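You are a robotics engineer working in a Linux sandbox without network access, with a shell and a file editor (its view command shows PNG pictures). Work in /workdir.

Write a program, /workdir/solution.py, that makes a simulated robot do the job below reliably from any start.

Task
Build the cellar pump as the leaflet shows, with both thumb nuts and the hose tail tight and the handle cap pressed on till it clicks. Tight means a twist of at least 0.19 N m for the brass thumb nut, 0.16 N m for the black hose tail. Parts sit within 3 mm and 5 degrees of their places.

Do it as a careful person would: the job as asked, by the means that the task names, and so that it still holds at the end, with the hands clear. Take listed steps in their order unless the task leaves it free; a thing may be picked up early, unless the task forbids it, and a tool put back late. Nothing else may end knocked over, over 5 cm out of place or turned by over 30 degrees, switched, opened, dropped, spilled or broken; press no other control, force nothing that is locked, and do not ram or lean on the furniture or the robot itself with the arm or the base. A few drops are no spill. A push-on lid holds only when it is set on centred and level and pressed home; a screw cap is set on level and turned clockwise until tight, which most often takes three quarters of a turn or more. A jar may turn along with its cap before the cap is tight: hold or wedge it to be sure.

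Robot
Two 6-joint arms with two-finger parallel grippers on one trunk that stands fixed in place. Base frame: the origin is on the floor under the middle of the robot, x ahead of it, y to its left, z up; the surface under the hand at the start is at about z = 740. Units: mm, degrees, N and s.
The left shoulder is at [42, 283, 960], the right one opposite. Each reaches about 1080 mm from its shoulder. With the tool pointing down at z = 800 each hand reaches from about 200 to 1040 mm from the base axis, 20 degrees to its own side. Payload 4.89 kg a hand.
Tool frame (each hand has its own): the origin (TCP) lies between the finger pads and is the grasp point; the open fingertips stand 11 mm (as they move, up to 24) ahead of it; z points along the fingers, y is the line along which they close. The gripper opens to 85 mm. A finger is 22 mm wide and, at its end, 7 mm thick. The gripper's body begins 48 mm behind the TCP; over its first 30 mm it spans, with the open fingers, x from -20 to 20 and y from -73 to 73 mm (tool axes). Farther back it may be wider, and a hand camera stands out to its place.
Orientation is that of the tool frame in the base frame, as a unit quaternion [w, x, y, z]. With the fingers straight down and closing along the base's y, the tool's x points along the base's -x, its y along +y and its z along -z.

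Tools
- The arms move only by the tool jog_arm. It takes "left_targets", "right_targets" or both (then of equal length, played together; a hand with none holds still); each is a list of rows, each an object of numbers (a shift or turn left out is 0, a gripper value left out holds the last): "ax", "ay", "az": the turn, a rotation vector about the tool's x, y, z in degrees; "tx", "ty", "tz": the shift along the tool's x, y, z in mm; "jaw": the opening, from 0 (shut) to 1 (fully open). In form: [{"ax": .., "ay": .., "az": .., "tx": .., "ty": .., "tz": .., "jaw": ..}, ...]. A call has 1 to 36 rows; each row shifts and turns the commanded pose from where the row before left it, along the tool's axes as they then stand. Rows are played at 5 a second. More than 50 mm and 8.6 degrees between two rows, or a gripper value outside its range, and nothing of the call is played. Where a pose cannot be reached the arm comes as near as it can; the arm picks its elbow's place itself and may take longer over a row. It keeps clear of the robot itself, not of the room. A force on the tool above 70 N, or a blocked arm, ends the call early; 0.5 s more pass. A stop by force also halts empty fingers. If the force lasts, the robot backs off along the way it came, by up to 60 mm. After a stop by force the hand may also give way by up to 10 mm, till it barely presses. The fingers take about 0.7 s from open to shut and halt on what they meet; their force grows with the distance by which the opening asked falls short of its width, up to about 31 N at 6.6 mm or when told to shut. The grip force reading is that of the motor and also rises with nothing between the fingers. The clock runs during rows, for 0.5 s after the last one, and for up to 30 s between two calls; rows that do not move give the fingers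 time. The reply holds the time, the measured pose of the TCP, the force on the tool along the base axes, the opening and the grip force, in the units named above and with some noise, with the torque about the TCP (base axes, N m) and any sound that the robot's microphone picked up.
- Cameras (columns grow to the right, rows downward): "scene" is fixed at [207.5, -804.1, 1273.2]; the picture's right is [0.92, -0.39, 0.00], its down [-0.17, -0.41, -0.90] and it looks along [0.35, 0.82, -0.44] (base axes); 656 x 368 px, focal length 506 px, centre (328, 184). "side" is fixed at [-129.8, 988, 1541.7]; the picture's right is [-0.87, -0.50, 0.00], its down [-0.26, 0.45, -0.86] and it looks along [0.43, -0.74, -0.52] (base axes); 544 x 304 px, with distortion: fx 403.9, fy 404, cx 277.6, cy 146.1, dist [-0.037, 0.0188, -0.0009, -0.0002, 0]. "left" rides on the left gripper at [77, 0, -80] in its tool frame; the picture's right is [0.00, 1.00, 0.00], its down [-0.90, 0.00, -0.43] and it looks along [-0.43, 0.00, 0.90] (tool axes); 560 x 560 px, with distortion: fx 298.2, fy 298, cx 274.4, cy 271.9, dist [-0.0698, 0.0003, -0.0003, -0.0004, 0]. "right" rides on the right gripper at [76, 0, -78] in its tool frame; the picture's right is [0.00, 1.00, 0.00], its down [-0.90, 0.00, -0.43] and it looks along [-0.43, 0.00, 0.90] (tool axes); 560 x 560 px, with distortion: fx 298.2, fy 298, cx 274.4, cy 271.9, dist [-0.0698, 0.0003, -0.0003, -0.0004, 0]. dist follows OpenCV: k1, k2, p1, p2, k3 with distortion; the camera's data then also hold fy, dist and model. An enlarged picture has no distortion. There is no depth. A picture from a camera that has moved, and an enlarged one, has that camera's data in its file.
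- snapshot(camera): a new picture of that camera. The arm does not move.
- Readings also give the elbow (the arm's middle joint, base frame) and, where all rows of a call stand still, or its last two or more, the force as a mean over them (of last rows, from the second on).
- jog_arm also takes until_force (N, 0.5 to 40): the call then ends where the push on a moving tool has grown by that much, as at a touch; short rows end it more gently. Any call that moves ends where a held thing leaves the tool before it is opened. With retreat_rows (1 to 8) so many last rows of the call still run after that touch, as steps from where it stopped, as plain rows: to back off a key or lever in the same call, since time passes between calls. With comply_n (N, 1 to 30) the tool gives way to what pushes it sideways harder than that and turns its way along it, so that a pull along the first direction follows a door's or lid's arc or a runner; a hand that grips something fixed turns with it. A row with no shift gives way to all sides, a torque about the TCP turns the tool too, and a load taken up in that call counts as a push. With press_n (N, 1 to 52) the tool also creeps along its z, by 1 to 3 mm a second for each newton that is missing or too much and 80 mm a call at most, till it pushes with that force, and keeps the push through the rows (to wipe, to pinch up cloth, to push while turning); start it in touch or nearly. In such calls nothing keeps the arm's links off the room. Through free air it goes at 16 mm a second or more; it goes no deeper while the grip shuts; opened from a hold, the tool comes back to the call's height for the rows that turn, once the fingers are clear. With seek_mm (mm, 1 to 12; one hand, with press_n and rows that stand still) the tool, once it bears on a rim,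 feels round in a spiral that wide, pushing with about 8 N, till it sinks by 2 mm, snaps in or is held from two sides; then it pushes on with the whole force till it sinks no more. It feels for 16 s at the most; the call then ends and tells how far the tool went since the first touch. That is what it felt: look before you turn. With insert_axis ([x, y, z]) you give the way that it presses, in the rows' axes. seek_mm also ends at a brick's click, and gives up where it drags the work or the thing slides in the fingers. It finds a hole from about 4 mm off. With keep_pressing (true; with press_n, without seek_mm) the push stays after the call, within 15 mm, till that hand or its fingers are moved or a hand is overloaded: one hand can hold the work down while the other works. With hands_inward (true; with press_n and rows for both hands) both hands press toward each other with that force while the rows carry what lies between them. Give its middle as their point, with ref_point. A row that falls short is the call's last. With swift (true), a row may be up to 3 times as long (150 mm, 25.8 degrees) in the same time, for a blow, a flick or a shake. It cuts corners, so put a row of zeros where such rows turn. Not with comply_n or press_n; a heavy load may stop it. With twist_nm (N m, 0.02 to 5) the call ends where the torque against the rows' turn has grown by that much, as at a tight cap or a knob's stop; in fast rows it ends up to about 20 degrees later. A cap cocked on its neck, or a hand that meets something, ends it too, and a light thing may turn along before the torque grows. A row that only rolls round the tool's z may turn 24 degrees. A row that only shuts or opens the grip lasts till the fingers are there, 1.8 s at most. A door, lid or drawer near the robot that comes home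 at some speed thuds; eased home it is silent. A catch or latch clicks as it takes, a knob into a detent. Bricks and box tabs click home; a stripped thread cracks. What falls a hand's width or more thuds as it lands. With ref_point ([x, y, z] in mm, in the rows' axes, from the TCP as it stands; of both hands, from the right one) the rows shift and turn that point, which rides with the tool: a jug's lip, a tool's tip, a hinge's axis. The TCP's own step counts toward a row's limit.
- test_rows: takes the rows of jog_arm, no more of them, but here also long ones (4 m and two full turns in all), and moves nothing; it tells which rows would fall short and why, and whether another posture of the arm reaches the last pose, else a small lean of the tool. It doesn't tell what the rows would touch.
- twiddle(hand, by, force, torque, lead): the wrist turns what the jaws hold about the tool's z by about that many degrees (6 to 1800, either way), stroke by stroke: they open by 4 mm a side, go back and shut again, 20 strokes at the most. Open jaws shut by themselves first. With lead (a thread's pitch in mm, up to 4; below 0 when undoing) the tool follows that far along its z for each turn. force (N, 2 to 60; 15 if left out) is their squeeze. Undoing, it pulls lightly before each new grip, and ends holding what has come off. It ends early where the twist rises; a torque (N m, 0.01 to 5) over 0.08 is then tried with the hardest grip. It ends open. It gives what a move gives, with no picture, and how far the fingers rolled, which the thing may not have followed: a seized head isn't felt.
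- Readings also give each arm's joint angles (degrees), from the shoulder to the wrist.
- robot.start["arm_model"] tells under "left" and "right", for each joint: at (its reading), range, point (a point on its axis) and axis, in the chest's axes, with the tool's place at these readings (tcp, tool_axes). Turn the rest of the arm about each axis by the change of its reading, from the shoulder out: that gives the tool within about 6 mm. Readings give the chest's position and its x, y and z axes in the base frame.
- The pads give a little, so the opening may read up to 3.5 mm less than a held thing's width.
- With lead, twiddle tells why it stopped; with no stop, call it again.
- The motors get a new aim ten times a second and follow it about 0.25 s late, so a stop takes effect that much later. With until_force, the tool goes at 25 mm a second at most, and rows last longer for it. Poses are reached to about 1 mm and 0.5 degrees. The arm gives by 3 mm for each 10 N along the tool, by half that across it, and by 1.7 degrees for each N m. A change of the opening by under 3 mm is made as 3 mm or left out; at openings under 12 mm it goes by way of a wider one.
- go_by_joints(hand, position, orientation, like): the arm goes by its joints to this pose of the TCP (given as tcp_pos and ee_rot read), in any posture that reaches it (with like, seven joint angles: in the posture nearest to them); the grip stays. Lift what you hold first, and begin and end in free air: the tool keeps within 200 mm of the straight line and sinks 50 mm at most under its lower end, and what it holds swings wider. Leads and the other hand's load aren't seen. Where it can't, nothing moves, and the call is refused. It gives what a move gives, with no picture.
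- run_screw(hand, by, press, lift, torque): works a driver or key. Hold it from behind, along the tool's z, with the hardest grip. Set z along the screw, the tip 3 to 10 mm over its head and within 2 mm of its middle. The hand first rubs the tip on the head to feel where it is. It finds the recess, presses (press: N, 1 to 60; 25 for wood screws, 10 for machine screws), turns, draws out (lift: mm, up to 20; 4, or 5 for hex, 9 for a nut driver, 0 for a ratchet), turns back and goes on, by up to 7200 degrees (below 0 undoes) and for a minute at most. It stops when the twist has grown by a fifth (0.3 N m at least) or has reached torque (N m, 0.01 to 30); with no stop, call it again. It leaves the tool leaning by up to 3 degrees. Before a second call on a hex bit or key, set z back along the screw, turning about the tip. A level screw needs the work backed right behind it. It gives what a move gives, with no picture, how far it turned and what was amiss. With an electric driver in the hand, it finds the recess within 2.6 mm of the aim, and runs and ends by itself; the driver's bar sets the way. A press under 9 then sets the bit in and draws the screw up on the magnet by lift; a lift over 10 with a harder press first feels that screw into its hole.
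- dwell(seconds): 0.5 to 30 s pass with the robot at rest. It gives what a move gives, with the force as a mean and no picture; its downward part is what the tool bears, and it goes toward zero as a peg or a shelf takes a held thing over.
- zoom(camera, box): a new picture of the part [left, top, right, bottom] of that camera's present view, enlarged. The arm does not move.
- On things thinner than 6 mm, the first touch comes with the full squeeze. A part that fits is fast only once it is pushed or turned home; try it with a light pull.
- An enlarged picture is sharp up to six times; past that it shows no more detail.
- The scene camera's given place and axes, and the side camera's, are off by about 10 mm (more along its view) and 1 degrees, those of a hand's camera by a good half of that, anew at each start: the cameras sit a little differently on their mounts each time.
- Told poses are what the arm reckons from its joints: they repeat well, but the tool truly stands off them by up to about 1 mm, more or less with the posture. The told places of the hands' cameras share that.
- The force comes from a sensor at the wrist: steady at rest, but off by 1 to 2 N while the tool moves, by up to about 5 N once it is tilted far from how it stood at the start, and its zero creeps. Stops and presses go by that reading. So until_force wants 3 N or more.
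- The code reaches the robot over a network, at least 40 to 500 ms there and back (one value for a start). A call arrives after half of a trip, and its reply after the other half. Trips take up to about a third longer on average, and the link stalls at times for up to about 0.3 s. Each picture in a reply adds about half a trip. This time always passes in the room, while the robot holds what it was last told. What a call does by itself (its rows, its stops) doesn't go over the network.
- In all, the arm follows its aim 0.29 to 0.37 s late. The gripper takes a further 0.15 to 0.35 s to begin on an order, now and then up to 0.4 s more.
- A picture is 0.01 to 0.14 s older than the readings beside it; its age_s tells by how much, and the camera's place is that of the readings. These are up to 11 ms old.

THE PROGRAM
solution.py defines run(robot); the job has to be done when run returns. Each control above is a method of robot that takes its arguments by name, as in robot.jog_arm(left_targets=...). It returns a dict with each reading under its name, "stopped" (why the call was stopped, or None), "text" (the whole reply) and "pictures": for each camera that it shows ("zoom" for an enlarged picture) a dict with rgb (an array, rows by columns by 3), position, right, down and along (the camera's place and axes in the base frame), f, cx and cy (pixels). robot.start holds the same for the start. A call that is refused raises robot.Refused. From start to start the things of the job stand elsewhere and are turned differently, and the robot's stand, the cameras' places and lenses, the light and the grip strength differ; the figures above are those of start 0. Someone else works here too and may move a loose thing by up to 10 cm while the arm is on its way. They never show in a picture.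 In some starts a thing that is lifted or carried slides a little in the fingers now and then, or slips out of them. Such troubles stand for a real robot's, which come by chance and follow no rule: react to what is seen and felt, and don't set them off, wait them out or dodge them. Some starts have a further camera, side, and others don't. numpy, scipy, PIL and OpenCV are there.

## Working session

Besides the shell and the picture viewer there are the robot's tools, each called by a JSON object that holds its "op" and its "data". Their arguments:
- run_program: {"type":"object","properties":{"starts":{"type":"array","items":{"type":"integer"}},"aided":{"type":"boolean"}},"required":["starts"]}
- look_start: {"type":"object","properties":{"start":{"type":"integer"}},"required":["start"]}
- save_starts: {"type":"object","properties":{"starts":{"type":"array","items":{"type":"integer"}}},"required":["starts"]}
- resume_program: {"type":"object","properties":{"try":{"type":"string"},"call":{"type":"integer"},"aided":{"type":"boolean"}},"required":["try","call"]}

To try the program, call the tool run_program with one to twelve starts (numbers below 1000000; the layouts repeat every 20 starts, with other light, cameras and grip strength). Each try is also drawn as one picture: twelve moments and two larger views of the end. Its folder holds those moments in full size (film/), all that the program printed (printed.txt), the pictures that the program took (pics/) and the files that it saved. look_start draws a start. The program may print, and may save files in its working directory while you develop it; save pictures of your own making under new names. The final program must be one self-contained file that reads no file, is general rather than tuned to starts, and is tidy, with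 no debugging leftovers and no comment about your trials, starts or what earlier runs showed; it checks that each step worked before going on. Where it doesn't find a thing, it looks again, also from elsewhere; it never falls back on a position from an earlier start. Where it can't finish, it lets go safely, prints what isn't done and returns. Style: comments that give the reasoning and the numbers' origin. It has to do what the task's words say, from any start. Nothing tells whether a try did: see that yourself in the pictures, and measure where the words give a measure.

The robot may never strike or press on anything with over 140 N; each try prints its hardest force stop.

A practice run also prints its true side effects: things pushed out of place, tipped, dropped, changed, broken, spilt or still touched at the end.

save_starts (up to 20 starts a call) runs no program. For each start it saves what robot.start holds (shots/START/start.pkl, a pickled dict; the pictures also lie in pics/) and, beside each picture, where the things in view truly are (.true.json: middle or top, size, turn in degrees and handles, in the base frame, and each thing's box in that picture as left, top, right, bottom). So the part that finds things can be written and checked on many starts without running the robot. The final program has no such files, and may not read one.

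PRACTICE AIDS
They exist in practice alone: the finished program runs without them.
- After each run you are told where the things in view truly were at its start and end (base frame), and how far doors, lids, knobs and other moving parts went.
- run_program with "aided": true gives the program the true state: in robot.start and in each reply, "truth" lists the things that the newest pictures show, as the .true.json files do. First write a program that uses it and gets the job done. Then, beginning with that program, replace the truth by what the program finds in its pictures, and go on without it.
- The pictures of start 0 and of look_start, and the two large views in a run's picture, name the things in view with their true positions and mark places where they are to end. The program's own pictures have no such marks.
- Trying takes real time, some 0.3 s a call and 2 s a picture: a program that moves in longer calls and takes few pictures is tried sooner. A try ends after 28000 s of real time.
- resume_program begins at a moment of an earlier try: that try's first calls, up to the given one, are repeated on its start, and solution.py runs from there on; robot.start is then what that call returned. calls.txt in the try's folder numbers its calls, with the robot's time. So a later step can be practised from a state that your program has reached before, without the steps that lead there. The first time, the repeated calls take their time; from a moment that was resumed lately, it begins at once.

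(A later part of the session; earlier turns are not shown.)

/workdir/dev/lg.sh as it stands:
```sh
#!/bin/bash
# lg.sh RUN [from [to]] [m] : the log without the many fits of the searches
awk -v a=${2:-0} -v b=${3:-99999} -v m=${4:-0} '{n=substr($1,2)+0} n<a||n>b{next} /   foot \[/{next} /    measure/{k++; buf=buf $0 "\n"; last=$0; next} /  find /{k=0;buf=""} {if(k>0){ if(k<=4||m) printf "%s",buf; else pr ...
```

```bash
cd /workdir; dev/lg.sh 018_start1/ 2>/dev/null | head -1; ls -d runs/018*; sed -i 's#/workdir/runs/$1\*/log.txt#$(ls -d /workdir/runs/$1* | awk "{print length, \\$0}" | sort -n | head -1 | cut -d" " -f2)/log.txt#' dev/lg.sh; dev/lg.sh 018_start1 | grep -v "^#[0-9]* [0-9]*s  *measure"
```

```text
runs/018_start1
runs/018_start11
runs/018_start13
runs/018_start16
runs/018_start19
runs/018_start2
runs/018_start3
runs/018_start5
#0 0s seal [456.0, 123.0, 762.0]
#8 10s calibrate right [565.65 -96.14 749.43] [ 0.08 -0.17 -90.55] 0.69
#10 13s calibrate right [567.2 -96.3 751.21] [ 0.54 -0.13 -90.49] 0.61
#12 15s calibrate right [565.21 -94.93 748.82] [ -0.44 -0.18 -90.53] 0.63
#14 18s calibrate right [ 560.07 -100.11 749.06] [ -0.14 -0.14 -90.49] 0.7
#16 22s calibrate right [563.08 -90.2 749.19] [ 0.12 -0.04 -90.56] 0.7
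#18 25s calibrate right [565.29 -96.31 748.93] [ 0.08 -0.26 -90.54] 0.68
#18 25s correction [ 1.22 -2.35 -5.19 0.16 0.36 -0.62] foot [560.32 -94.87 752.71] [ -0.01 -0.1 -89.82] cost 12.46
#21 35s touch [560.3 -94.5 810.1] [-0.3 0.6 0.3]
#21 35s correction [ 1.22 -2.44 -5.01 0.16 0.36 -0.62] foot [560.33 -94.87 752.5 ] [ -0.01 -0.1 -89.82] cost 12.51
#25 43s calibrate left [560.12 -93.91 759.78] [ 0.24 -0.25 -89.93] 0.74
#27 45s calibrate left [556.8 -93.95 757.4 ] [ 0.41 -0.5 -89.9 ] 0.65
#29 48s calibrate left [559.63 -90.37 758.25] [ 0.4 -0.02 -89.81] 0.64
#31 51s calibrate left [560.7 -94.14 759.31] [ -0.26 -0.35 -89.9 ] 0.72
#33 55s calibrate left [558.89 -95.33 759.34] [ 0.28 0.16 -89.92] 0.74
#35 58s calibrate left [559.45 -93.8 759.3 ] [ 0.2 -0.24 -89.92] 0.73
#35 58s correction [-0.84 -1.09 7.31 0.35 -0.07 0.08] foot [560.12 -94.85 752.28] [ -0.01 -0.01 -90.03] cost 11.44
#38 68s touch [560.2 -94.8 810.3] [ 0.1 -0.8 0.5]
#38 68s correction [-0.86 -0.9 6.96 0.35 -0.07 0.08] foot [560.1 -94.84 752.7 ] [ -0.01 -0.01 -90.03] cost 11.74
#44 73s find casing 0.64 (array([-338.94, 60.35, 21.79]), 0)
#44 73s find motor 0.49 (array([302.85, 166.42, 43.95]), 0)
#44 73s find handle cap 0.57 (array([188.31, 163.54, 20.81]), 0)
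#44 73s find impeller 0.63 (array([203.11, 23.73, 21.49]), 0)
#44 73s find hose tail 0.54 (array([272.95, -60.44, 17.23]), 103)
#44 73s find sealing ring 0.76 (array([-150.19, 132.13, 12.13]), 3)
#44 73s find strainer ring 0.74 (array([-218.01, -104.27, 9.99]), 0)
#44 73s find thumb nut 0.71 (array([-57.94, 106.86, 7.54]), 0)
#44 73s find thumb nut 0.88 (array([152.09, -69.18, 7.66]), 2)
#44 73s find valve poppet 0.28 (array([343.4 , -68.43, 14.5 ]), 0)
#44 73s grip left [455.95 123.21 777.24 0.05 0.02 -0.03] merit 15.02 of 72
#47 109s find strainer ring 0.82 (array([-217.71, -104.16, 8.33]), 0)
#50 118s closed 57.4 [ 0.5 -0.6 1.1]
#52 122s survey left [ 0.37 0.03 -0.52] [-0.01 -0.02 -0.01] 0.53
#52 122s held strainer ring 0.68 [-0.01 0.13 -0.21] [ 0.15 -0.01 -0. ]
#52 122s believed [559.55 -95.22 812.12]
#52 122s TRUTH {'name': 'slotted strainer ring', 'centre': [559.0, -95.0, 813.0], 'yaw': -39.0, 'tilt': 0, 'foot_top_z': [803.0, 823.0]}
#52 122s off [ 0.51 0.07 -40.04] 0.49 grasp [ 0.32 0.01 25.58] [ 0. 0. -1.]
#54 128s lowered True [ 0.19 -0.17 -0.56] [ 0. -0.5 1. ] [ 0.05 -0.03 -0.01]
#56 131s survey left [ 0.23 -0.04 -0.77] [-0. -0.02 -0.12] 0.63
#56 131s sits strainer ring 0.7 [ 0.12 -0.43 -0.35] [-0.27 -0.13 0. ]
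#56 131s TRUTH {'name': 'slotted strainer ring', 'centre': [560.0, -95.0, 772.0], 'yaw': -40.0, 'tilt': 0, 'foot_top_z': [762.0, 782.0]}
#56 131s #### checkpoint 0 cpu 41.18 real 274
#56 131s grip left [620.63 244.06 773.13 0.02 0.02 -20.28] merit 14.21 of 12
#58 135s find casing 0.75 (array([-338.83, 60.72, 21.44]), 0)
#61 144s closed 72.2 [ 0.1 -0.7 0.7]
#63 150s survey left [ 0.13 -0.12 0.25] [0.01 0.04 0.07] 0.56
#63 150s held casing 0.6 [-0.15 -0.34 0.27] [-0.32 0.28 0.16]
#63 150s believed [559.4 -94.91 867.21]
#63 150s TRUTH {'name': 'yellow pump casing', 'centre': [536.0, -95.0, 867.0], 'yaw': -90.0, 'tilt': 0, 'foot_top_z': [845.0, 890.0]}
#63 150s off [ 0.58 -0.18 -62.26] 0.28 grasp [-0.4 -0.34 21.09] [ 0. 0.01 -1. ]
#68 162s lowered True [-0.27 -0.5 -0.84] [ 0.2 -0.9 -0.8] [ 0.1 -0.01 0. ]
#70 165s survey left [ 0.41 -0.31 -0.83] [ 0.01 -0.01 0.16] 0.5
#70 165s sits casing 0.72 [0.52 0.67 0.17] [ 1.32 0.08 -0.05]
#70 165s TRUTH {'name': 'yellow pump casing', 'centre': [537.0, -95.0, 804.0], 'yaw': -90.0, 'tilt': 1, 'foot_top_z': [781.0, 827.0]}
#70 165s #### checkpoint 1 cpu 44.5 real 319
#70 165s grip right [ 495.02 -244.81 823.3 0. 0. -0.03] merit 16.71 of 144
#73 172s find shaft 0.72 (array([149.88, -65.58, 32.99]), 0)
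#77 179s closed 5.9 [-0.4 0.2 0.1]
#80 186s survey right [-0.08 0.02 -1.17] [ 0. -0.02 0.33] 0.61
#81 186s survey left [ 0.76 -0.35 -1.21] [-0.11 -0.05 0.14] 0.57
#81 186s held shaft 0.8 [0.06 0.59 0.07] [ 0.13 0.44 -0. ]
#81 186s believed [560.79 -94.91 833.88]
#81 186s TRUTH {'name': 'white ceramic shaft', 'centre': [561.0, -95.0, 835.0], 'yaw': -90.0, 'tilt': 0, 'foot_top_z': [802.0, 868.0]}
#81 186s off [ -0.75 -0.09 -35.36] 0.48 grasp [-0.26 -0.06 70.42] [ 0. -0.01 -1. ]
#83 192s lowered True [-0.01 -0.16 0.06] [-0.5 0. 0.2] [-0.02 -0.13 0. ]
#85 195s survey right [-0.25 -0.04 -1.06] [-0. -0.02 0.33] 0.62
#86 195s survey left [ 0.57 -0.35 -1.26] [-0.1 -0.02 0.1 ] 0.53
#86 195s sits shaft 0.72 [-0.01 0.12 -0.05] [0.05 0.07 0. ]
#86 195s TRUTH {'name': 'white ceramic shaft', 'centre': [560.0, -95.0, 799.0], 'yaw': -90.0, 'tilt': 0, 'foot_top_z': [766.0, 832.0]}
#86 195s #### checkpoint 2 cpu 47.2 real 359
#86 195s grip right [ 583.7 -297.99 801.14 0.06 -0.05 -0.03] merit 16.89 of 72
#89 202s find impeller 0.64 (array([202.81, 24.05, 20.94]), 0)
#92 209s closed 19.6 [-0.6 0.3 0.1]
#94 213s survey right [-0.48 0.14 -1.11] [ 0.01 -0. 0.33] 0.61
#94 213s held impeller 0.53 [0.04 0.28 0.02] [ 0.31 -0.55 0. ]
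#94 213s believed [560.13 -93.78 867.84]
#94 213s TRUTH {'name': 'red impeller', 'centre': [560.0, -94.0, 868.0], 'yaw': 31.0, 'tilt': 0, 'foot_top_z': [847.0, 890.0]}
#94 213s off [ 0.05 -0.49 -60.76] 0.53 grasp [-0.74 -0.04 49.06] [ 0.01 0.01 -1. ]
#96 221s lowered True [ 0.19 -0.04 -0.54] [-0.8 0.3 0.8] [-0.09 -0.11 0.01]
#98 223s survey right [-0.31 0. -1.07] [-0.01 -0.01 0.33] 0.62
#98 223s sits impeller 0.52 [-0.24 0.25 0.82] [0.57 0.08 0. ]
#98 223s TRUTH {'name': 'red impeller', 'centre': [560.0, -94.0, 807.0], 'yaw': 31.0, 'tilt': 0, 'foot_top_z': [786.0, 829.0]}
#98 223s #### checkpoint 3 cpu 49.15 real 393
#98 223s grip left [693.05 55.68 784.04 -1.19 2.22 -0.03] merit 16.47 of 144
#101 230s find sealing ring 0.87 (array([-150.11, 133.12, 11.41]), 0)
#105 240s closed 41.4 [-1.6 -0.5 6.2]
#107 244s survey left [ 0.15 0.19 -0.83] [-0.08 -0.03 0.14] 0.63
#107 244s held sealing ring 0.06 [0.07 0.14 0.49] [0.01 0.13 0. ]
#107 244s believed [558.88 -94.3 848.97]
#107 244s TRUTH {'name': 'blue sealing ring', 'centre': [693.0, 56.0, 765.0], 'yaw': -90.0, 'tilt': 0, 'foot_top_z': [761.0, 769.0]}
#107 244s PRINT With the sealing ring: the sealing ring is not seen in the fingers.
#110 250s survey left [ 0.15 0. -0.94] [-0.09 -0.03 0.13] 0.63
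#111 250s survey right [-1.1 -0.25 -1.15] [-0.01 0. 0.3 ] 0.53
#111 250s held sealing ring 0.05 [-0.37 0.38 -0.38] [ 0. -3.42 -0. ]
#111 250s believed [560.28 -95.1 851.17]
#111 250s TRUTH {'name': 'blue sealing ring', 'centre': [693.0, 56.0, 765.0], 'yaw': -90.0, 'tilt': 0, 'foot_top_z': [761.0, 769.0]}
#111 250s PRINT With the sealing ring: the sealing ring is not seen in the fingers.
#118 275s find sealing ring 0.0 (array([-199.82, -59.42, -4.82]), 0)
#118 275s PRINT With the sealing ring: the sealing ring is not where it was.
#119 278s PRINT Stopped, as the sealing ring failed 3 times. Not done: sealing ring, motor, thumb nut, thumb nut, valve poppet, hose tail, handle cap
#120 280s PRINT sim 280 cpu 57 calls 120
```

```bash
cd /workdir; dev/lg.sh 018_start3 | grep -v "^#[0-9]* [0-9]*s  *measure" | awk '{n=substr($1,2)+0} n>55'
```

```text
#57 133s survey left [-0.07 -0.03 -0.56] [ 0. -0.01 0.22] 0.68
#57 133s sits strainer ring 0.72 [-0.15 0.05 -0.61] [-0.61 -0.18 -0. ]
#57 133s TRUTH {'name': 'slotted strainer ring', 'centre': [660.0, 5.0, 772.0], 'yaw': 81.0, 'tilt': 0, 'foot_top_z': [762.0, 782.0]}
#57 133s #### checkpoint 0 cpu 43.72 real 276
#57 133s grip left [728.01 358.63 772.37 -0.09 0.08 -46.96] merit 13.4 of 12
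#59 136s find casing 0.78 (array([-353.73, 68.95, 21.07]), 0)
#62 146s closed 72.2 [-0.9 -0.1 -0.1]
#64 151s survey left [0.06 0.22 0.57] [ 0.02 0.06 -0.07] 0.57
#64 151s held casing 0.64 [ 0.13 -0.01 -0.05] [0.11 0.1 0.04]
#64 151s believed [658.31 4.97 865.63]
#64 151s TRUTH {'name': 'yellow pump casing', 'centre': [635.0, 5.0, 866.0], 'yaw': -90.0, 'tilt': 0, 'foot_top_z': [844.0, 889.0]}
#64 151s off [ 1.41 -0.07 -60.85] 0.1 grasp [ 0.27 0.09 20.77] [-0. 0. -1.]
#66 160s lowered True [ 0.35 0.33 -1.65] [-0.3 0.1 1.4] [ 0.08 -0.05 0.02]
#68 162s survey left [ 0.15 -0.18 -0.94] [-0.03 -0.03 0.16] 0.54
#68 162s sits casing 0.75 [-0.18 0.47 0.14] [ 1.2 0.05 -0.23]
#68 162s TRUTH {'name': 'yellow pump casing', 'centre': [636.0, 5.0, 804.0], 'yaw': -90.0, 'tilt': 1, 'foot_top_z': [780.0, 827.0]}
#68 162s #### checkpoint 1 cpu 47.05 real 316
#68 162s grip left [792.11 154.95 784.18 -0.04 0.08 -0.02] merit 16.71 of 144
#70 167s find sealing ring 0.89 (array([-150.07, 133.18, 11.62]), 0)
#74 177s closed 42.2 [-1.1 -0.6 0.3]
#76 181s survey left [ 0.04 0.05 -0.97] [-0.03 -0.03 0.14] 0.66
#76 181s held sealing ring 0.82 [ 0.75 0.24 -0.86] [-0.02 -0.21 -0. ]
#76 181s believed [660.03 4.64 848.19]
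#76 181s TRUTH {'name': 'blue sealing ring', 'centre': [660.0, 5.0, 850.0], 'yaw': -90.0, 'tilt': 0, 'foot_top_z': [846.0, 854.0]}
#76 181s off [ -0.83 0.57 -43.96] 0.24 grasp [-0.55 0.24 26.81] [ 0.01 0. -1. ]
#78 186s lowered False 2.08 [0.24 0.25 1.96] [-0.4 -0.4 0. ] 42.2
#80 189s survey left [-0.03 -0.09 -1.12] [-0.02 -0.04 0.15] 0.68
#80 189s sits sealing ring 0.92 [-0.77 0.21 -0.13] [ 0.08 -0.96 0. ]
#80 189s TRUTH {'name': 'blue sealing ring', 'centre': [659.0, 5.0, 805.0], 'yaw': -90.0, 'tilt': 1, 'foot_top_z': [801.0, 810.0]}
#80 189s #### checkpoint 2 cpu 49.4 real 352
#80 189s grip right [ 739.11 -367.9 824.09 7.6 -0.02 0.86] merit 16.22 of 72
#83 195s find motor 0.63 (array([369.43, 79.9 , 41.48]), 8)
#86 203s closed 55.5 [-1.3 0.4 1.3]
#88 208s survey right [ 0.18 0.22 -0.16] [-0.04 -0. 0.2 ] 0.67
#88 208s held motor 0.67 [ 0.05 0.09 -0.03] [ 0.2 0.04 -0.16]
#88 208s believed [660.42 4.83 891.08]
#88 208s TRUTH {'name': 'pump motor', 'centre': [660.0, 5.0, 891.0], 'yaw': -90.0, 'tilt': 0, 'foot_top_z': [847.0, 936.0]}
#88 208s off [ -0.58 -0.08 -38.05] 0.49 grasp [-0.75 -0.03 74.02] [ 0. -0. -1.]
#93 217s lowered True [-0.17 0.26 -0.35] [ 0.3 -0.4 -3.7] [ 0.04 -0.04 0.01]
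#95 220s survey right [-0.09 0.73 -0.08] [-0.06 0.06 0.35] 0.5
#95 220s sits motor 0.67 [-0.13 -0.18 -0.18] [ 0.05 -0.06 -0.11]
#95 220s TRUTH {'name': 'pump motor', 'centre': [660.0, 5.0, 853.0], 'yaw': -90.0, 'tilt': 0, 'foot_top_z': [809.0, 897.0]}
#95 220s #### checkpoint 3 cpu 52.36 real 398
#95 220s grip left [686.88 228.6 784.5 -2.26 -10.56 -15.02] merit 9.6 of 72
#98 227s find thumb nut 0.7 (array([-222.57, 31.47, 6.29]), 0)
#98 227s grip left [691.04 227.69 781.63 -0.16 -0.23 -0.03] merit 12.34 of 72
#100 230s find thumb nut 0.65 (array([-223.01, 31.26, 6.31]), 0)
#103 237s closed 25.9 [-0.9 -0.1 0.8]
#105 242s survey left [-0.38 0.24 0.79] [-0.07 -0.02 0.23] 0.48
#105 242s held thumb nut 0.64 [-0.07 0.23 0.4 ] [-0.37 0.01 0. ]
#105 242s believed [660.17 70.66 852.87]
#105 242s TRUTH {'name': 'brass thumb nut', 'centre': [660.0, 71.0, 853.0], 'yaw': 0.0, 'tilt': 0, 'foot_top_z': [845.0, 861.0]}
#105 242s TRUTH {'name': 'brass thumb nut', 'centre': [732.0, 138.0, 760.0], 'yaw': 172.0, 'tilt': 0, 'foot_top_z': [752.0, 768.0]}
#105 242s off [ -0.49 0.75 -28.91] 0.52 grasp [ 0.13 0.07 29.93] [-0.01 -0. -1. ]
#110 250s lowered True [-0.22 -0.21 4.21] [-0.6 0. 0.8] [ 0.02 -0.06 0.03]
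#112 252s survey left [-0.37 0.03 -0.34] [-0.05 0.01 0.56] 0.52
#112 252s sits thumb nut 0.67 [-0.12 0.12 5.43] [-0.36 -0.42 0. ]
#112 252s TRUTH {'name': 'brass thumb nut', 'centre': [660.0, 71.0, 829.0], 'yaw': 0.0, 'tilt': 0, 'foot_top_z': [821.0, 837.0]}
#112 252s TRUTH {'name': 'brass thumb nut', 'centre': [732.0, 138.0, 760.0], 'yaw': 172.0, 'tilt': 0, 'foot_top_z': [752.0, 768.0]}
#114 254s survey left [-0.68 -0.23 -0.22] [-0.05 0.01 0.59] 0.53
#114 254s sits thumb nut 0.69 [-0.14 0. 5.64] [-0.42 -0.4 -0. ]
#114 254s TRUTH {'name': 'brass thumb nut', 'centre': [660.0, 71.0, 829.0], 'yaw': 0.0, 'tilt': 0, 'foot_top_z': [821.0, 837.0]}
#114 254s TRUTH {'name': 'brass thumb nut', 'centre': [732.0, 138.0, 760.0], 'yaw': 172.0, 'tilt': 0, 'foot_top_z': [752.0, 768.0]}
#116 266s spun [659.3 71.3 849.7] [-0.4 0. 0.8] 0.03 25.5
#117 274s spun [659.6 71.7 848.8] [ 2.1 -2.2 0.7] 0.03 25.9
#118 282s spun [659.5 71.6 848.3] [ 0. -0.4 -0.1] 0.04 25.5
#119 291s spun [659.4 71.9 847.4] [-0.1 -0.2 0. ] 0.04 25.5
#120 291s survey left [-0.28 -0.24 -0.32] [-0.17 -0.04 0.84] 0.51
#120 291s sits thumb nut 0.73 [-0.19 0.31 2.62] [-0.28 0.12 0. ]
#120 291s TRUTH {'name': 'brass thumb nut', 'centre': [659.0, 71.0, 826.0], 'yaw': -150.0, 'tilt': 0, 'foot_top_z': [818.0, 834.0]}
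#120 291s TRUTH {'name': 'brass thumb nut', 'centre': [732.0, 138.0, 760.0], 'yaw': 172.0, 'tilt': 0, 'foot_top_z': [752.0, 768.0]}
#120 291s run down 12 sunk 3.02 left 2.62
#121 299s spun [659. 71.6 846. ] [-0.6 0.1 0. ] 0.04 25.9
#122 307s spun [659.2 71.6 845.5] [-0.7 0.1 2.6] 0.05 25.2
#123 315s spun [659.2 71.9 844.5] [-0.1 -0.2 -0.1] 0.04 25.9
#124 318s spun [659. 71.8 844.5] [-0.1 0.1 0.4] 0.02 25.5
#125 318s survey left [-0.4 0.09 -0.62] [-0.17 -0.03 0.79] 0.52
#125 318s sits thumb nut 0.74 [-0.17 0.28 0.76] [-0.25 0.09 -0. ]
#125 318s TRUTH {'name': 'brass thumb nut', 'centre': [659.0, 71.0, 824.0], 'yaw': -150.0, 'tilt': 0, 'foot_top_z': [816.0, 832.0]}
#125 318s TRUTH {'name': 'brass thumb nut', 'centre': [732.0, 138.0, 760.0], 'yaw': 172.0, 'tilt': 0, 'foot_top_z': [752.0, 768.0]}
#125 318s run down 10 sunk 1.86 left 0.76
#126 325s spun [658.8 71.5 844.1] [-1.3 -0.5 0.3] 0.01 25.5
#127 325s survey left [-0.46 0.04 -0.57] [-0.16 -0.03 0.86] 0.51
#127 325s sits thumb nut 0.72 [-0.25 0.38 0.33] [-0.04 0.32 0. ]
#127 325s TRUTH {'name': 'brass thumb nut', 'centre': [659.0, 71.0, 824.0], 'yaw': 62.0, 'tilt': 0, 'foot_top_z': [816.0, 832.0]}
#127 325s TRUTH {'name': 'brass thumb nut', 'centre': [732.0, 138.0, 760.0], 'yaw': 172.0, 'tilt': 0, 'foot_top_z': [752.0, 768.0]}
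#127 325s run down 2 sunk 0.43 left 0.33
#129 330s survey left [-0.5 -0.12 -0.28] [-0.01 0.02 0.59] 0.49
#129 330s sits thumb nut 0.72 [-0.13 0.2 0.49] [-0.27 -0.26 -0. ]
#129 330s TRUTH {'name': 'brass thumb nut', 'centre': [659.0, 71.0, 824.0], 'yaw': 62.0, 'tilt': 0, 'foot_top_z': [816.0, 832.0]}
#129 330s TRUTH {'name': 'brass thumb nut', 'centre': [732.0, 138.0, 760.0], 'yaw': 172.0, 'tilt': 0, 'foot_top_z': [752.0, 768.0]}
#129 330s #### checkpoint 4 cpu 57.5 real 619
#129 330s grip left [731.05 138.01 781.02 -0. 0.01 -0.02] merit 14.01 of 112
#131 334s find thumb nut 0.62 (array([-132.82, 71.82, 7.62]), 0)
#134 341s closed 25.5 [-0.6 0.1 0.5]
#136 346s survey left [ 0.06 -0.28 0.49] [-0.03 0. 0.42] 0.46
#136 346s held thumb nut 0.62 [-0.34 -0.02 0.41] [-0.34 -0.16 -0. ]
#136 346s believed [659.43 -60.5 852.27]
#136 346s TRUTH {'name': 'brass thumb nut', 'centre': [659.0, 71.0, 824.0], 'yaw': 62.0, 'tilt': 0, 'foot_top_z': [816.0, 832.0]}
#136 346s TRUTH {'name': 'brass thumb nut', 'centre': [660.0, -61.0, 854.0], 'yaw': -99.0, 'tilt': 1, 'foot_top_z': [845.0, 862.0]}
#136 346s off [ 0.34 -0.44 -28.58] 0.47 grasp [-0.4 0.34 29.13] [-0. 0. -1.]
#138 351s lowered True [ 0.07 -0.14 10.68] [-1.1 0.4 -0.3] [ 0. -0.14 0.01]
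#140 353s survey left [-0.05 -0.14 -0.16] [-0.07 -0.01 0.47] 0.52
#140 353s sits thumb nut 0.65 [-0.28 0.09 5.14] [-0.15 0.31 0. ]
#140 353s TRUTH {'name': 'brass thumb nut', 'centre': [659.0, 71.0, 824.0], 'yaw': 62.0, 'tilt': 0, 'foot_top_z': [816.0, 832.0]}
#140 353s TRUTH {'name': 'brass thumb nut', 'centre': [660.0, -61.0, 829.0], 'yaw': -103.0, 'tilt': 0, 'foot_top_z': [821.0, 837.0]}
#142 355s survey left [-0.24 -0.23 -0.54] [-0.03 -0.01 0.54] 0.48
#142 355s sits thumb nut 0.66 [-0.33 -0.07 5.47] [-0.19 0.28 0. ]
#142 355s TRUTH {'name': 'brass thumb nut', 'centre': [659.0, 71.0, 824.0], 'yaw': 62.0, 'tilt': 0, 'foot_top_z': [816.0, 832.0]}
#142 355s TRUTH {'name': 'brass thumb nut', 'centre': [660.0, -61.0, 829.0], 'yaw': -103.0, 'tilt': 0, 'foot_top_z': [821.0, 837.0]}
#144 366s spun [659.8 -60.5 848.8] [-0.6 0.4 -0.1] 0.04 25.2
#145 374s spun [659.8 -60.6 848.3] [-0.5 0.2 0.7] 0.04 25.5
#146 382s spun [659.4 -60.8 847.6] [-0.9 -0.2 0. ] 0.05 25.5
#147 390s spun [659.5 -60.7 847.1] [-0.6 0. 0.1] 0.05 25.5
#148 390s survey left [-0.17 -0.28 -0.52] [-0.06 0.01 0.23] 0.51
#148 390s sits thumb nut 0.57 [-0.3 0.09 2.79] [-0.01 0.45 0. ]
#148 390s TRUTH {'name': 'brass thumb nut', 'centre': [659.0, 71.0, 824.0], 'yaw': 62.0, 'tilt': 0, 'foot_top_z': [816.0, 832.0]}
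#148 390s TRUTH {'name': 'brass thumb nut', 'centre': [660.0, -61.0, 826.0], 'yaw': 120.0, 'tilt': 0, 'foot_top_z': [818.0, 834.0]}
#148 390s run down 12 sunk 2.68 left 2.79
#149 398s spun [659.4 -60.7 846. ] [-0.9 -0.3 0.1] 0.05 25.9
#150 407s spun [659.5 -60.7 845.6] [-0.2 -0.1 0.2] 0.03 25.2
#151 415s spun [659.3 -60.8 844.3] [-0.7 0.3 0. ] 0.03 25.5
#152 420s spun [659.1 -60.9 844.5] [-1. 0.4 2.7] 0.04 25.5
#153 420s survey left [-0.33 -0.22 -0.58] [-0.06 0.01 0.25] 0.5
#153 420s sits thumb nut 0.59 [-0.11 0.1 0.44] [-0.3 0.11 -0. ]
#153 420s TRUTH {'name': 'brass thumb nut', 'centre': [659.0, 71.0, 824.0], 'yaw': 62.0, 'tilt': 0, 'foot_top_z': [816.0, 832.0]}
#153 420s TRUTH {'name': 'brass thumb nut', 'centre': [660.0, -61.0, 824.0], 'yaw': 43.0, 'tilt': 0, 'foot_top_z': [816.0, 832.0]}
#153 420s run down 11 sunk 2.34 left 0.44
#155 427s stroke 0.22 held 0.0 done 76.88 now -0.01 [-0.5 0.4 0.6] 25.5 False
#157 434s stroke 0.22 held 0.0 done 77.04 now -0.01 [-0.9 0.5 0.3] 25.5 False
#159 442s stroke 0.22 held -0.01 done 77.14 now -0.01 [-1. 0. 2.8] 25.9 False
#161 448s stroke 0.22 held 0.0 done 77.14 now -0.02 [-1. -0.1 0.1] 25.2 False
#163 454s stroke 0.22 held -0.01 done 76.88 now 0.01 [1. 2.4 0. ] 25.9 False
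#165 461s stroke 0.22 held -0.01 done 77.04 now 0.0 [1.8 1. 0.3] 25.2 False
#167 467s stroke 0.22 held 0.0 done 77.04 now 0.02 [1.1 2.4 0.1] 25.9 False
#169 474s ~ jog_arm stopped in row 11 (left hand): the torque grew by the amount asked; the commanded pose is now the measured one
#169 474s stroke 0.22 held -0.04 done 63.64 now -0.2 [ 0.2 -0.2 -0.1] 25.2 True
#171 478s ~ jog_arm stopped in row 3 (left hand): the torque grew by the amount asked; the commanded pose is now the measured one
#171 478s stroke 0.27 held -0.06 done 12.23 now -0.16 [-0.5 -0.2 0.3] 25.2 True
#173 482s survey left [-0.04 -0.53 -0.47] [-0.04 0.01 0.15] 0.48
#173 482s sits thumb nut 0.59 [-0.41 0.01 -0.73] [-0.28 0.29 0. ]
#173 482s TRUTH {'name': 'brass thumb nut', 'centre': [659.0, 71.0, 824.0], 'yaw': 62.0, 'tilt': 0, 'foot_top_z': [816.0, 832.0]}
#173 482s TRUTH {'name': 'brass thumb nut', 'centre': [659.0, -61.0, 823.0], 'yaw': 163.0, 'tilt': 0, 'foot_top_z': [814.0, 831.0]}
#173 482s #### checkpoint 5 cpu 61.43 real 1038
#175 487s survey left [-0.45 -0.54 0.52] [-0.03 0. 0.43] 0.51
#175 487s sits thumb nut 0.7 [-0.23 0.42 -0.26] [-0.31 -0.21 -0. ]
#175 487s TRUTH {'name': 'brass thumb nut', 'centre': [659.0, 71.0, 824.0], 'yaw': 62.0, 'tilt': 0, 'foot_top_z': [816.0, 832.0]}
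#175 487s TRUTH {'name': 'brass thumb nut', 'centre': [659.0, -61.0, 823.0], 'yaw': 163.0, 'tilt': 0, 'foot_top_z': [814.0, 831.0]}
#178 499s stroke 0.22 held 0.0 done 76.52 now 0.08 [-1. 0.3 0. ] 25.9 False
#180 506s ~ jog_arm stopped in row 9 (left hand): the torque grew by the amount asked; the commanded pose is now the measured one
#180 506s stroke 0.22 held -0.04 done 41.8 now -0.14 [-0.6 -0.4 0.2] 25.2 True
#182 513s ~ jog_arm stopped in row 10 (left hand): the torque grew by the amount asked; the commanded pose is now the measured one
#182 513s stroke 0.27 held -0.01 done 50.4 now -0.2 [-0.9 0.1 0.4] 25.2 True
#184 516s survey left [-0.55 -0.31 0.26] [-0.09 -0.01 0.79] 0.48
#184 516s sits thumb nut 0.66 [-0.28 0.02 0.15] [-0.62 0.3 -0. ]
#184 516s TRUTH {'name': 'brass thumb nut', 'centre': [659.0, 71.0, 824.0], 'yaw': -87.0, 'tilt': 0, 'foot_top_z': [816.0, 832.0]}
#184 516s TRUTH {'name': 'brass thumb nut', 'centre': [659.0, -61.0, 823.0], 'yaw': 166.0, 'tilt': 0, 'foot_top_z': [815.0, 831.0]}
#184 516s #### checkpoint 4 cpu 62.45 real 1116
#184 516s PRINT The pump is built.
#185 519s PRINT sim 519 cpu 62 calls 185
```

```bash
cd /workdir; dev/lg.sh 018_start19 | grep -v "^#[0-9]* [0-9]*s  *measure" | awk '{n=substr($1,2)+0} n>55'
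```

```text
#57 130s survey left [ 0. -0.02 -0.42] [0.01 0.01 0.18] 0.65
#57 130s sits strainer ring 0.73 [ 0.31 0.02 -0.86] [-0.16 -0.07 -0. ]
#57 130s TRUTH {'name': 'slotted strainer ring', 'centre': [710.0, 5.0, 772.0], 'yaw': -29.0, 'tilt': 0, 'foot_top_z': [762.0, 782.0]}
#57 130s #### checkpoint 0 cpu 42.85 real 271
#57 130s grip left [744.57 348.28 772.64 -13.37 0.08 3.75] merit 15.59 of 12
#59 133s find casing 0.73 (array([-342.27, 34.51, 23.69]), 14)
#62 143s closed 72.0 [ 0.1 0. -1.3]
#64 148s survey left [ 0.19 -0.18 0.05] [-0.01 -0.03 -0.15] 0.55
#64 148s held casing 0.61 [ 0.1 -0.17 0.01] [ 0.2 -0.19 -0.42]
#64 148s believed [709.4 5.63 866.19]
#64 148s TRUTH {'name': 'yellow pump casing', 'centre': [686.0, 5.0, 867.0], 'yaw': -90.0, 'tilt': 0, 'foot_top_z': [844.0, 890.0]}
#64 148s off [ 0.52 0.05 -61.95] 0.4 grasp [ 0.28 0.04 20.91] [-0. 0. -1.]
#69 160s lowered True [ 0.49 0.04 -0.85] [-0.4 -0.4 -0.5] [-0.05 -0.06 0.06]
#71 162s survey left [-0.1 0.11 -0.48] [-0.03 -0.03 0.08] 0.56
#71 162s sits casing 0.74 [ 0.33 0.34 -0.13] [ 1.18 0.05 -0.17]
#71 162s TRUTH {'name': 'yellow pump casing', 'centre': [686.0, 5.0, 804.0], 'yaw': -90.0, 'tilt': 1, 'foot_top_z': [780.0, 827.0]}
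#71 162s #### checkpoint 1 cpu 45.79 real 315
#71 162s grip right [ 553.1 -299.72 774.45 -0.77 -2.97 165.51] merit 20.92 of 108
#74 170s find hose tail 0.58 (array([ 310.19, -137.48, 8.23]), 87)
#77 178s closed 38.4 [-0.3 0.2 0.3]
#80 188s held hose tail 0.55 [ 0.53 -0.09 0.71] [-0.35 -0.11 0. ]
#80 188s believed [590.49 29.05 956.82]
#80 188s TRUTH {'name': 'black hose tail', 'centre': [591.0, 28.0, 958.0], 'yaw': 110.0, 'tilt': 45, 'foot_top_z': [920.0, 996.0]}
#80 188s hand over [590.6 5.1 952.7 44.64 -0.35 -89.82] [590.14 50.84 978.76 -44.81 -0.73 0.06] 17.0
#87 199s closed 20.3 [-0.4 0.7 -3.1]
#93 210s survey left [ 0.14 0.13 -0.95] [0.07 0.01 0.07] 0.56
#93 210s held hose tail 0.55 [-0.05 -0.06 -0.46] [ 0.26 -0.24 -0. ]
#93 210s believed [642.68 5.6 885.45]
#93 210s TRUTH {'name': 'black hose tail', 'centre': [642.0, 5.0, 886.0], 'yaw': 105.0, 'tilt': 0, 'foot_top_z': [857.0, 916.0]}
#93 210s off [ -0.9 -0.23 -44.79] 0.37 grasp [-0.77 -0.05 60.95] [-0. -0. -1.]
#95 216s lowered True [-0.27 0.12 5.79] [-0.4 0.7 0.8] [-0.09 -0.06 0.01]
#97 218s survey left [-0.01 0.24 -0.86] [-0. -0.03 0.13] 0.64
#97 218s sits hose tail 0.52 [-0.17 0.27 5.26] [-1.12 -0.13 0. ]
#97 218s TRUTH {'name': 'black hose tail', 'centre': [641.0, 5.0, 847.0], 'yaw': 106.0, 'tilt': 1, 'foot_top_z': [817.0, 877.0]}
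#99 220s survey left [ 0.08 0.34 -0.87] [ 0. -0.05 0.14] 0.7
#99 220s sits hose tail 0.57 [-0.2 0.3 5.25] [-1.06 -0.09 0. ]
#99 220s TRUTH {'name': 'black hose tail', 'centre': [641.0, 5.0, 847.0], 'yaw': 106.0, 'tilt': 1, 'foot_top_z': [817.0, 877.0]}
#99 220s EXP z 65.25
#99 220s #### checkpoint tail_on cpu 50.25 real 392
#101 233s spun [642.4 5.5 847.4] [-0.2 0. 1. ] 0.01 39.7
#102 233s survey left [ 0.09 0.36 -0.43] [ 0.02 -0.01 0.35] 0.43
#102 233s sits hose tail 0.48 [0.2 0.29 4.21] [-1.02 0.54 -0. ]
#102 233s TRUTH {'name': 'black hose tail', 'centre': [641.0, 5.0, 846.0], 'yaw': -123.0, 'tilt': 1, 'foot_top_z': [816.0, 876.0]}
#102 233s EXP z 64.21
#103 242s spun [641.8 5.7 846.2] [-0.8 -0.2 2.2] 0.02 38.7
#104 242s survey left [ 0.54 0.24 -0.78] [-0.02 0.02 -0.04] 0.45
#104 242s sits hose tail 0.5 [-0.14 0.1 3.19] [-0.51 0.01 0. ]
#104 242s TRUTH {'name': 'black hose tail', 'centre': [642.0, 5.0, 845.0], 'yaw': 8.0, 'tilt': 1, 'foot_top_z': [815.0, 875.0]}
#104 242s EXP z 63.19
#105 250s spun [642.2 5.4 844.7] [-1. -0.2 2.7] 0.03 40.0
#106 250s survey left [ 0.55 0.07 -0.91] [-0.01 0.03 -0.03] 0.46
#106 250s sits hose tail 0.47 [-0.09 0.28 1.8 ] [-0.49 0.03 -0. ]
#106 250s TRUTH {'name': 'black hose tail', 'centre': [642.0, 5.0, 843.0], 'yaw': 139.0, 'tilt': 1, 'foot_top_z': [814.0, 873.0]}
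#106 250s EXP z 61.8
#107 259s spun [642.2 5.4 843.7] [-0.7 -0.7 2.5] 0.04 38.7
#108 259s survey left [0.66 0.01 0.18] [ 0.01 -0.05 0.51] 0.4
#108 259s sits hose tail 0.52 [ 0.6 -0.17 0.31] [-0.68 0.72 -0. ]
#108 259s TRUTH {'name': 'black hose tail', 'centre': [641.0, 5.0, 843.0], 'yaw': -84.0, 'tilt': 1, 'foot_top_z': [813.0, 873.0]}
#108 259s EXP z 60.31
#110 266s stroke 0.19 held -0.01 done 77.02 now 0.01 [-0.3 0.4 0.8] 40.0 False
#112 272s stroke 0.19 held -0.01 done 77.02 now 0.1 [0.5 0.9 0.7] 38.7 False
#114 277s ~ jog_arm stopped in row 3 (left hand): the torque grew by the amount asked; the commanded pose is now the measured one
#114 277s stroke 0.19 held -0.01 done 10.35 now -0.25 [-0.5 -1.6 -0.4] 40.0 True
#115 277s survey left [-0.03 0.27 -0.63] [ 0.01 -0.03 0.78] 0.49
#115 277s sits hose tail 0.43 [ 0.15 0.37 -1.55] [-1.04 0.04 0. ]
#115 277s TRUTH {'name': 'black hose tail', 'centre': [641.0, 4.0, 840.0], 'yaw': 113.0, 'tilt': 1, 'foot_top_z': [810.0, 871.0]}
#115 277s EXP z 58.45
#117 282s ~ jog_arm stopped in row 3 (left hand): the torque grew by the amount asked; the commanded pose is now the measured one
#117 282s stroke 0.3 held -0.02 done 7.05 now -0.32 [ 0.3 -0.1 0.4] 38.7 True
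#118 282s survey left [ 0.24 0.74 -0.83] [-0.01 -0.01 -0.26] 0.5
#118 282s sits hose tail 0.48 [ 0.01 0.26 -1.48] [-0.91 -0.01 0. ]
#118 282s TRUTH {'name': 'black hose tail', 'centre': [642.0, 5.0, 840.0], 'yaw': 107.0, 'tilt': 1, 'foot_top_z': [810.0, 870.0]}
#118 282s EXP z 58.52
#120 286s ~ jog_arm stopped in row 4 (left hand): the torque grew by the amount asked; the commanded pose is now the measured one
#120 286s stroke 0.4 held 0.0 done 11.77 now -0.14 [-0.1 0. 0.3] 39.2 True
#121 286s survey left [-0. 0.85 -1.02] [-0.03 -0.04 -0.3 ] 0.46
#121 286s sits hose tail 0.47 [-0.08 0.02 -1.19] [-0.82 0.03 -0. ]
#121 286s TRUTH {'name': 'black hose tail', 'centre': [642.0, 5.0, 841.0], 'yaw': 105.0, 'tilt': 1, 'foot_top_z': [811.0, 871.0]}
#121 286s EXP z 58.81
#123 294s stroke 0.5 held -0.02 done 76.04 now 0.37 [-1.3 3.1 0.8] 39.7 False
#124 294s survey left [ 1.29 0.56 -0.83] [-0.01 0.01 -0.91] 0.49
#124 294s sits hose tail 0.51 [-0.17 0.28 -0.82] [-0.49 0.01 -0. ]
#124 294s TRUTH {'name': 'black hose tail', 'centre': [642.0, 5.0, 841.0], 'yaw': 104.0, 'tilt': 1, 'foot_top_z': [811.0, 871.0]}
#124 294s EXP z 59.18
#126 301s stroke 0.65 held 0.01 done 77.02 now 0.4 [0.5 4.2 0.3] 39.7 False
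#127 301s survey left [ 1.28 0.58 -0.74] [-0.01 -0. -0.85] 0.48
#127 301s sits hose tail 0.52 [-0.21 0.28 -1.21] [-0.84 -0.04 0. ]
#127 301s TRUTH {'name': 'black hose tail', 'centre': [642.0, 5.0, 841.0], 'yaw': 104.0, 'tilt': 1, 'foot_top_z': [811.0, 871.0]}
#127 301s EXP z 58.79
#129 309s stroke 0.8 held -0.23 done 76.66 now 0.41 [0.4 3.3 0.3] 39.7 False
#130 309s survey left [ 1.2 0.55 -0.79] [ 0. -0.01 -0.83] 0.49
#130 309s sits hose tail 0.51 [-0.25 0.32 -1.4 ] [-0.93 -0.01 -0. ]
#130 309s TRUTH {'name': 'black hose tail', 'centre': [642.0, 5.0, 840.0], 'yaw': 104.0, 'tilt': 1, 'foot_top_z': [810.0, 870.0]}
#130 309s EXP z 58.6
#132 317s stroke 1.0 held 0.0 done 76.76 now 0.43 [ 1. 3.3 -0.5] 39.7 False
#133 317s survey left [ 1.16 0.54 -0.64] [ 0. -0.01 -0.86] 0.47
#133 317s sits hose tail 0.5 [-0.21 0.35 -1.3 ] [-0.92 -0.01 -0. ]
#133 317s TRUTH {'name': 'black hose tail', 'centre': [642.0, 5.0, 840.0], 'yaw': 104.0, 'tilt': 1, 'foot_top_z': [810.0, 870.0]}
#133 317s EXP z 58.7
#134 321s spun [641.6 6.2 842.3] [-0.2 4. 1.1] 0.39 39.7
#135 321s survey left [ 0.98 0.24 -0.5 ] [-0. -0. -1.] 0.49
#135 321s sits hose tail 0.51 [-0.33 0.34 -1.52] [-1.07 -0.05 -0. ]
#135 321s TRUTH {'name': 'black hose tail', 'centre': [641.0, 5.0, 840.0], 'yaw': 104.0, 'tilt': 1, 'foot_top_z': [810.0, 870.0]}
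#135 321s EXP z 58.48
#137 325s survey left [ 0.81 0.92 -1.32] [ 0.07 0.04 -0.78] 0.65
#137 325s sits hose tail 0.53 [-0.13 0.46 -1.25] [-1.02 -0.02 -0. ]
#137 325s TRUTH {'name': 'black hose tail', 'centre': [641.0, 5.0, 840.0], 'yaw': 104.0, 'tilt': 1, 'foot_top_z': [810.0, 870.0]}
#137 325s EXP z 58.75
#137 325s #### checkpoint 2 cpu 55.61 real 653
#137 325s PRINT The pump is built.
#138 329s PRINT sim 329 cpu 55 calls 138
```

```bash
cd /workdir; for s in 1 2 3 5 11 13 16; do echo "== $s"; dev/lg.sh 018_start$s | grep -v "^#[0-9]* [0-9]*s  *measure" | awk '/checkpoint/{buf=""} {buf=buf $0 "\n"} /held sealing/{printf "%s",buf; getline; print; getline; print; exit}'; grep -h "touch" runs/018_start$s/log.txt; done; for r in 007 008 009 010 011 012 013 014 016 017; do grep -h -i "closed 4[0-9]" runs/${r}_*/log.txt runs/${r}_*/printed.txt 2>/dev/null; done
```

```text
== 1
#98 223s #### checkpoint 3 cpu 49.15 real 393
#98 223s grip left [693.05 55.68 784.04 -1.19 2.22 -0.03] merit 16.47 of 144
#101 230s find sealing ring 0.87 (array([-150.11, 133.12, 11.41]), 0)
#105 240s closed 41.4 [-1.6 -0.5 6.2]
#107 244s survey left [ 0.15 0.19 -0.83] [-0.08 -0.03 0.14] 0.63
#107 244s held sealing ring 0.06 [0.07 0.14 0.49] [0.01 0.13 0. ]
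#107 244s believed [558.88 -94.3 848.97]
#107 244s TRUTH {'name': 'blue sealing ring', 'centre': [693.0, 56.0, 765.0], 'yaw': -90.0, 'tilt': 0, 'foot_top_z': [761.0, 769.0]}
#21 35s   touch [560.3 -94.5 810.1] [-0.3  0.6  0.3]
#38 68s   touch [560.2 -94.8 810.3] [ 0.1 -0.8  0.5]
== 2
#98 219s #### checkpoint 3 cpu 49.29 real 389
#98 219s grip left [692.28 205.74 784.83 -0.02 0.09 0.02] merit 16.71 of 144
#101 226s find sealing ring 0.89 (array([-149.81, 133.14, 12.02]), 0)
#105 236s ~ jog_arm stopped in row 2 (left hand): the held thing left the tool; the commanded pose is now the measured one
#105 236s closed 41.0 [ 0.3 -0.1 -0.1]
#107 240s survey left [ 0.05 -0.37 -0.71] [-0. -0.01 -0.12] 0.66
#107 240s held sealing ring 0.06 [ 0.07 0.51 -0.84] [ 0.07 -6.66 -0. ]
#107 240s believed [560.86 55.1 850.27]
#107 240s TRUTH {'name': 'blue sealing ring', 'centre': [693.0, 205.0, 765.0], 'yaw': -90.0, 'tilt': 0, 'foot_top_z': [761.0, 769.0]}
#21 35s   touch [560.3  55.3 810.1] [0.1 0.2 1.6]
#38 68s   touch [560.2  55.  810. ] [ 0.1 -0.4  0.5]
== 3
#68 162s #### checkpoint 1 cpu 47.05 real 316
#68 162s grip left [792.11 154.95 784.18 -0.04 0.08 -0.02] merit 16.71 of 144
#70 167s find sealing ring 0.89 (array([-150.07, 133.18, 11.62]), 0)
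#74 177s closed 42.2 [-1.1 -0.6 0.3]
#76 181s survey left [ 0.04 0.05 -0.97] [-0.03 -0.03 0.14] 0.66
#76 181s held sealing ring 0.82 [ 0.75 0.24 -0.86] [-0.02 -0.21 -0. ]
#76 181s believed [660.03 4.64 848.19]
#76 181s TRUTH {'name': 'blue sealing ring', 'centre': [660.0, 5.0, 850.0], 'yaw': -90.0, 'tilt': 0, 'foot_top_z': [846.0, 854.0]}
#21 36s   touch [660.5   5.  810.4] [ 0.3 -0.4  1. ]
#38 68s   touch [659.9   5.4 809.8] [-0.7  0.1  1.3]
== 5
#125 287s #### checkpoint 3 cpu 74.09 real 468
#125 287s grip left [741.65 205.21 786.49 0.01 0.07 29.97] merit 13.21 of 144
#127 290s find sealing ring 0.88 (array([-150.06, 133.19, 11.5 ]), 0)
#131 300s closed 40.1 [-0.7 -0.1 5.8]
#133 304s survey left [-0.22 0.21 -0.72] [-0.09 -0. 0.04] 0.67
#133 304s held sealing ring 0.16 [ -6.46 0.1 -10.31] [-0.19 28.01 0.04]
#133 304s believed [608.69 54.99 850.5 ]
#133 304s TRUTH {'name': 'blue sealing ring', 'centre': [743.0, 205.0, 765.0], 'yaw': -90.0, 'tilt': 0, 'foot_top_z': [761.0, 769.0]}
#21 38s   touch [609.8  56.2 810. ] [ 0.2 -0.3  0.7]
#38 72s   touch [608.8  55.3 809.6] [-0.2  0.   1.2]
== 11
#109 284s #### checkpoint 3 cpu 57.95 real 429
#109 284s grip left [691.97 104.14 784.65 0. 0.08 -0.38] merit 16.7 of 144
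#112 292s find sealing ring 0.87 (array([-150.13, 132.18, 11.65]), 0)
#116 304s closed 41.2 [ 0.3 -1. -0.1]
#118 308s survey left [ 0.36 -0.35 -0.26] [-0.05 -0.01 -0.07] 0.68
#118 308s held sealing ring 0.06 [-0.04 0.44 -2.02] [ 0.03 0.43 -0. ]
#118 308s believed [559.37 -45.7 849.22]
#118 308s TRUTH {'name': 'blue sealing ring', 'centre': [692.0, 105.0, 765.0], 'yaw': -90.0, 'tilt': 0, 'foot_top_z': [761.0, 769.0]}
#21 44s   touch [559.9 -44.7 809.7] [0.3 0.3 0.4]
#38 82s   touch [559.3 -45.2 809.4] [ 0.1 -0.4  0.4]
== 13
#100 250s #### checkpoint 3 cpu 54.72 real 402
#100 250s grip left [793.94 155.44 783.61 -0.68 1.19 -0.1 ] merit 16.58 of 144
#102 253s find sealing ring 0.83 (array([-150.31, 132.32, 11.88]), 0)
#106 264s closed 41.6 [ 0.3 -0.5 1.5]
#108 269s survey left [-0.21 -0.29 -0.22] [ 0.02 -0.02 -0.1 ] 0.6
#108 269s held sealing ring 0.71 [ 1.21 0.4 -1.67] [-0.14 -1.11 -0. ]
#108 269s believed [661.68 5.31 848.56]
#108 269s TRUTH {'name': 'blue sealing ring', 'centre': [660.0, 5.0, 851.0], 'yaw': -90.0, 'tilt': 0, 'foot_top_z': [847.0, 855.0]}
#21 41s   touch [660.8   5.1 809.6] [-0.3  0.   0.8]
#38 78s   touch [660.1   5.6 809.6] [-0.1 -0.5  1. ]
== 16
#96 241s #### checkpoint 3 cpu 54.77 real 397
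#96 241s grip left [842.93 104.47 783.19 -0.08 0.08 -0.1 ] merit 16.7 of 144
#99 248s find sealing ring 0.86 (array([-150.21, 132.86, 11.64]), 0)
#105 262s closed 42.0 [-0.1 -0.2 2.4]
#107 266s survey left [-0.01 0.09 -0.83] [-0.08 -0.03 0.21] 0.64
#107 266s held sealing ring 0.05 [-0.06 -0.55 -3.17] [-0.03 -0.35 0. ]
#107 266s believed [709.89 -44.89 850.6 ]
#107 266s TRUTH {'name': 'blue sealing ring', 'centre': [844.0, 108.0, 765.0], 'yaw': -90.0, 'tilt': 0, 'foot_top_z': [761.0, 769.0]}
#21 40s   touch [710.2 -45.6 810. ] [1.2 0.7 1. ]
#36 73s   touch [709.7 -45.5 809.6] [0.2 0.  1.3]
#159   closed 41.1 [-0.3 -0.5  2.7]
#68 161s   closed 42.2 [-0.1 -0.4  2.4]
#105 252s   closed 42.2 [-1.  -1.3  7.3]
#118 270s   closed 42.0 [ 0.2 -0.8  1.9]
#75 176s   closed 42.2 [-0.5  0.   1.8]
```

```bash
cd /workdir; diff <(sed -n '/def close_on/,/def pick/p' dev/old/v4/p8_job.py) <(sed -n '/def close_on/,/def pick/p' dev/p8_job.py); grep -n -i "seal" dev/old/v4/p[258]*.py | head -30; ls dev/old dev/old/*
```

```text
8c8
<         support, seen = self.measure(piece, at, [near])
---
>         support, seen = self.measure(piece, at, [near], 3.0, FREE)
11c11
<         _, at = self.measure(piece, seen, [view, near], 1.5)
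---
>         _, at = self.measure(piece, seen, [view, near], 1.5, FREE)
14a15,16
>         if piece.part is SEAL:  # halfway the hand rises by as much as the fingertips swing down
>             hand.jaws(52, shift(z=tip_depth(SEAL_SQUEEZE) - tip_depth(width)) @ hand.aim)
dev/old/v4/p2_parts.py:58:SEAL = Part('sealing ring', [
dev/old/v4/p2_parts.py:60:# The soft seal lifts only when squeezed to 47 mm or less; it then narrows, but grows no longer.
dev/old/v4/p2_parts.py:61:SEAL_SQUEEZE = 41.0
dev/old/v4/p2_parts.py:62:SQUEEZED_SEAL = Part(SEAL.name, [Placed(SEAL.solids, np.diag([1, SEAL_SQUEEZE / 59, 1, 1]))], 'blue', 850)
dev/old/v4/p2_parts.py:90:# the nest's four strips, the shaft's block, the low block beside it and the seal's two rails.
dev/old/v4/p5_bench.py:34:        return SQUEEZED_SEAL if self.hand and self.part is SEAL else self.part
dev/old/v4/p5_bench.py:52:    seal = Piece(SEAL, (0, 0, 49), 31, 4, 59, 1.0, casing)  # the fingertips meet the casing's rim first
dev/old/v4/p5_bench.py:58:    return [strainer, casing, shaft, impeller, seal, motor, *nuts, nuts[0], poppet, tail, cap]
dev/old/v4/p8_job.py:96:        hand.jaws(SEAL_SQUEEZE if piece.part is SEAL else 0)
dev/old/v4/p8_job.py:98:        if piece.part is not SEAL and abs(hand.gap - width) > 3.5:
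dev/old/v4/p8_job.py:104:        if piece.part is SEAL:  # it narrows along the way they shut
dev/old/v4/p8_job.py:329:        # The motor rocks on the soft seal, so no nut is tightened till both are down.
dev/old/head.py
dev/old/p1_geom.py
dev/old/p3_vision.py
dev/old/p6_job_v1.py
dev/old/y_nuts.py

dev/old:
head.py
p1_geom.py
p3_vision.py
p6_job_v1.py
v2
v3
v4
y_nuts.py

dev/old/v2:
harness.py
p1_geom.py
p2_parts.py
p3_vision.py
p4_hand.py
p5_bench.py
p6_find.py
p7_job.py
y_test.py

dev/old/v3:
p1_geom.py
p2_parts.py
p3_vision.py
p4_hand.py
p5_bench.py
p6_find.py
p7_screw.py
p8_job.py
y_test.py

dev/old/v4:
mock.py
p1_geom.py
p2_parts.py
p3_vision.py
p4_hand.py
p5_bench.py
p6_find.py
p7_screw.py
p8_job.py
y_test.py
```

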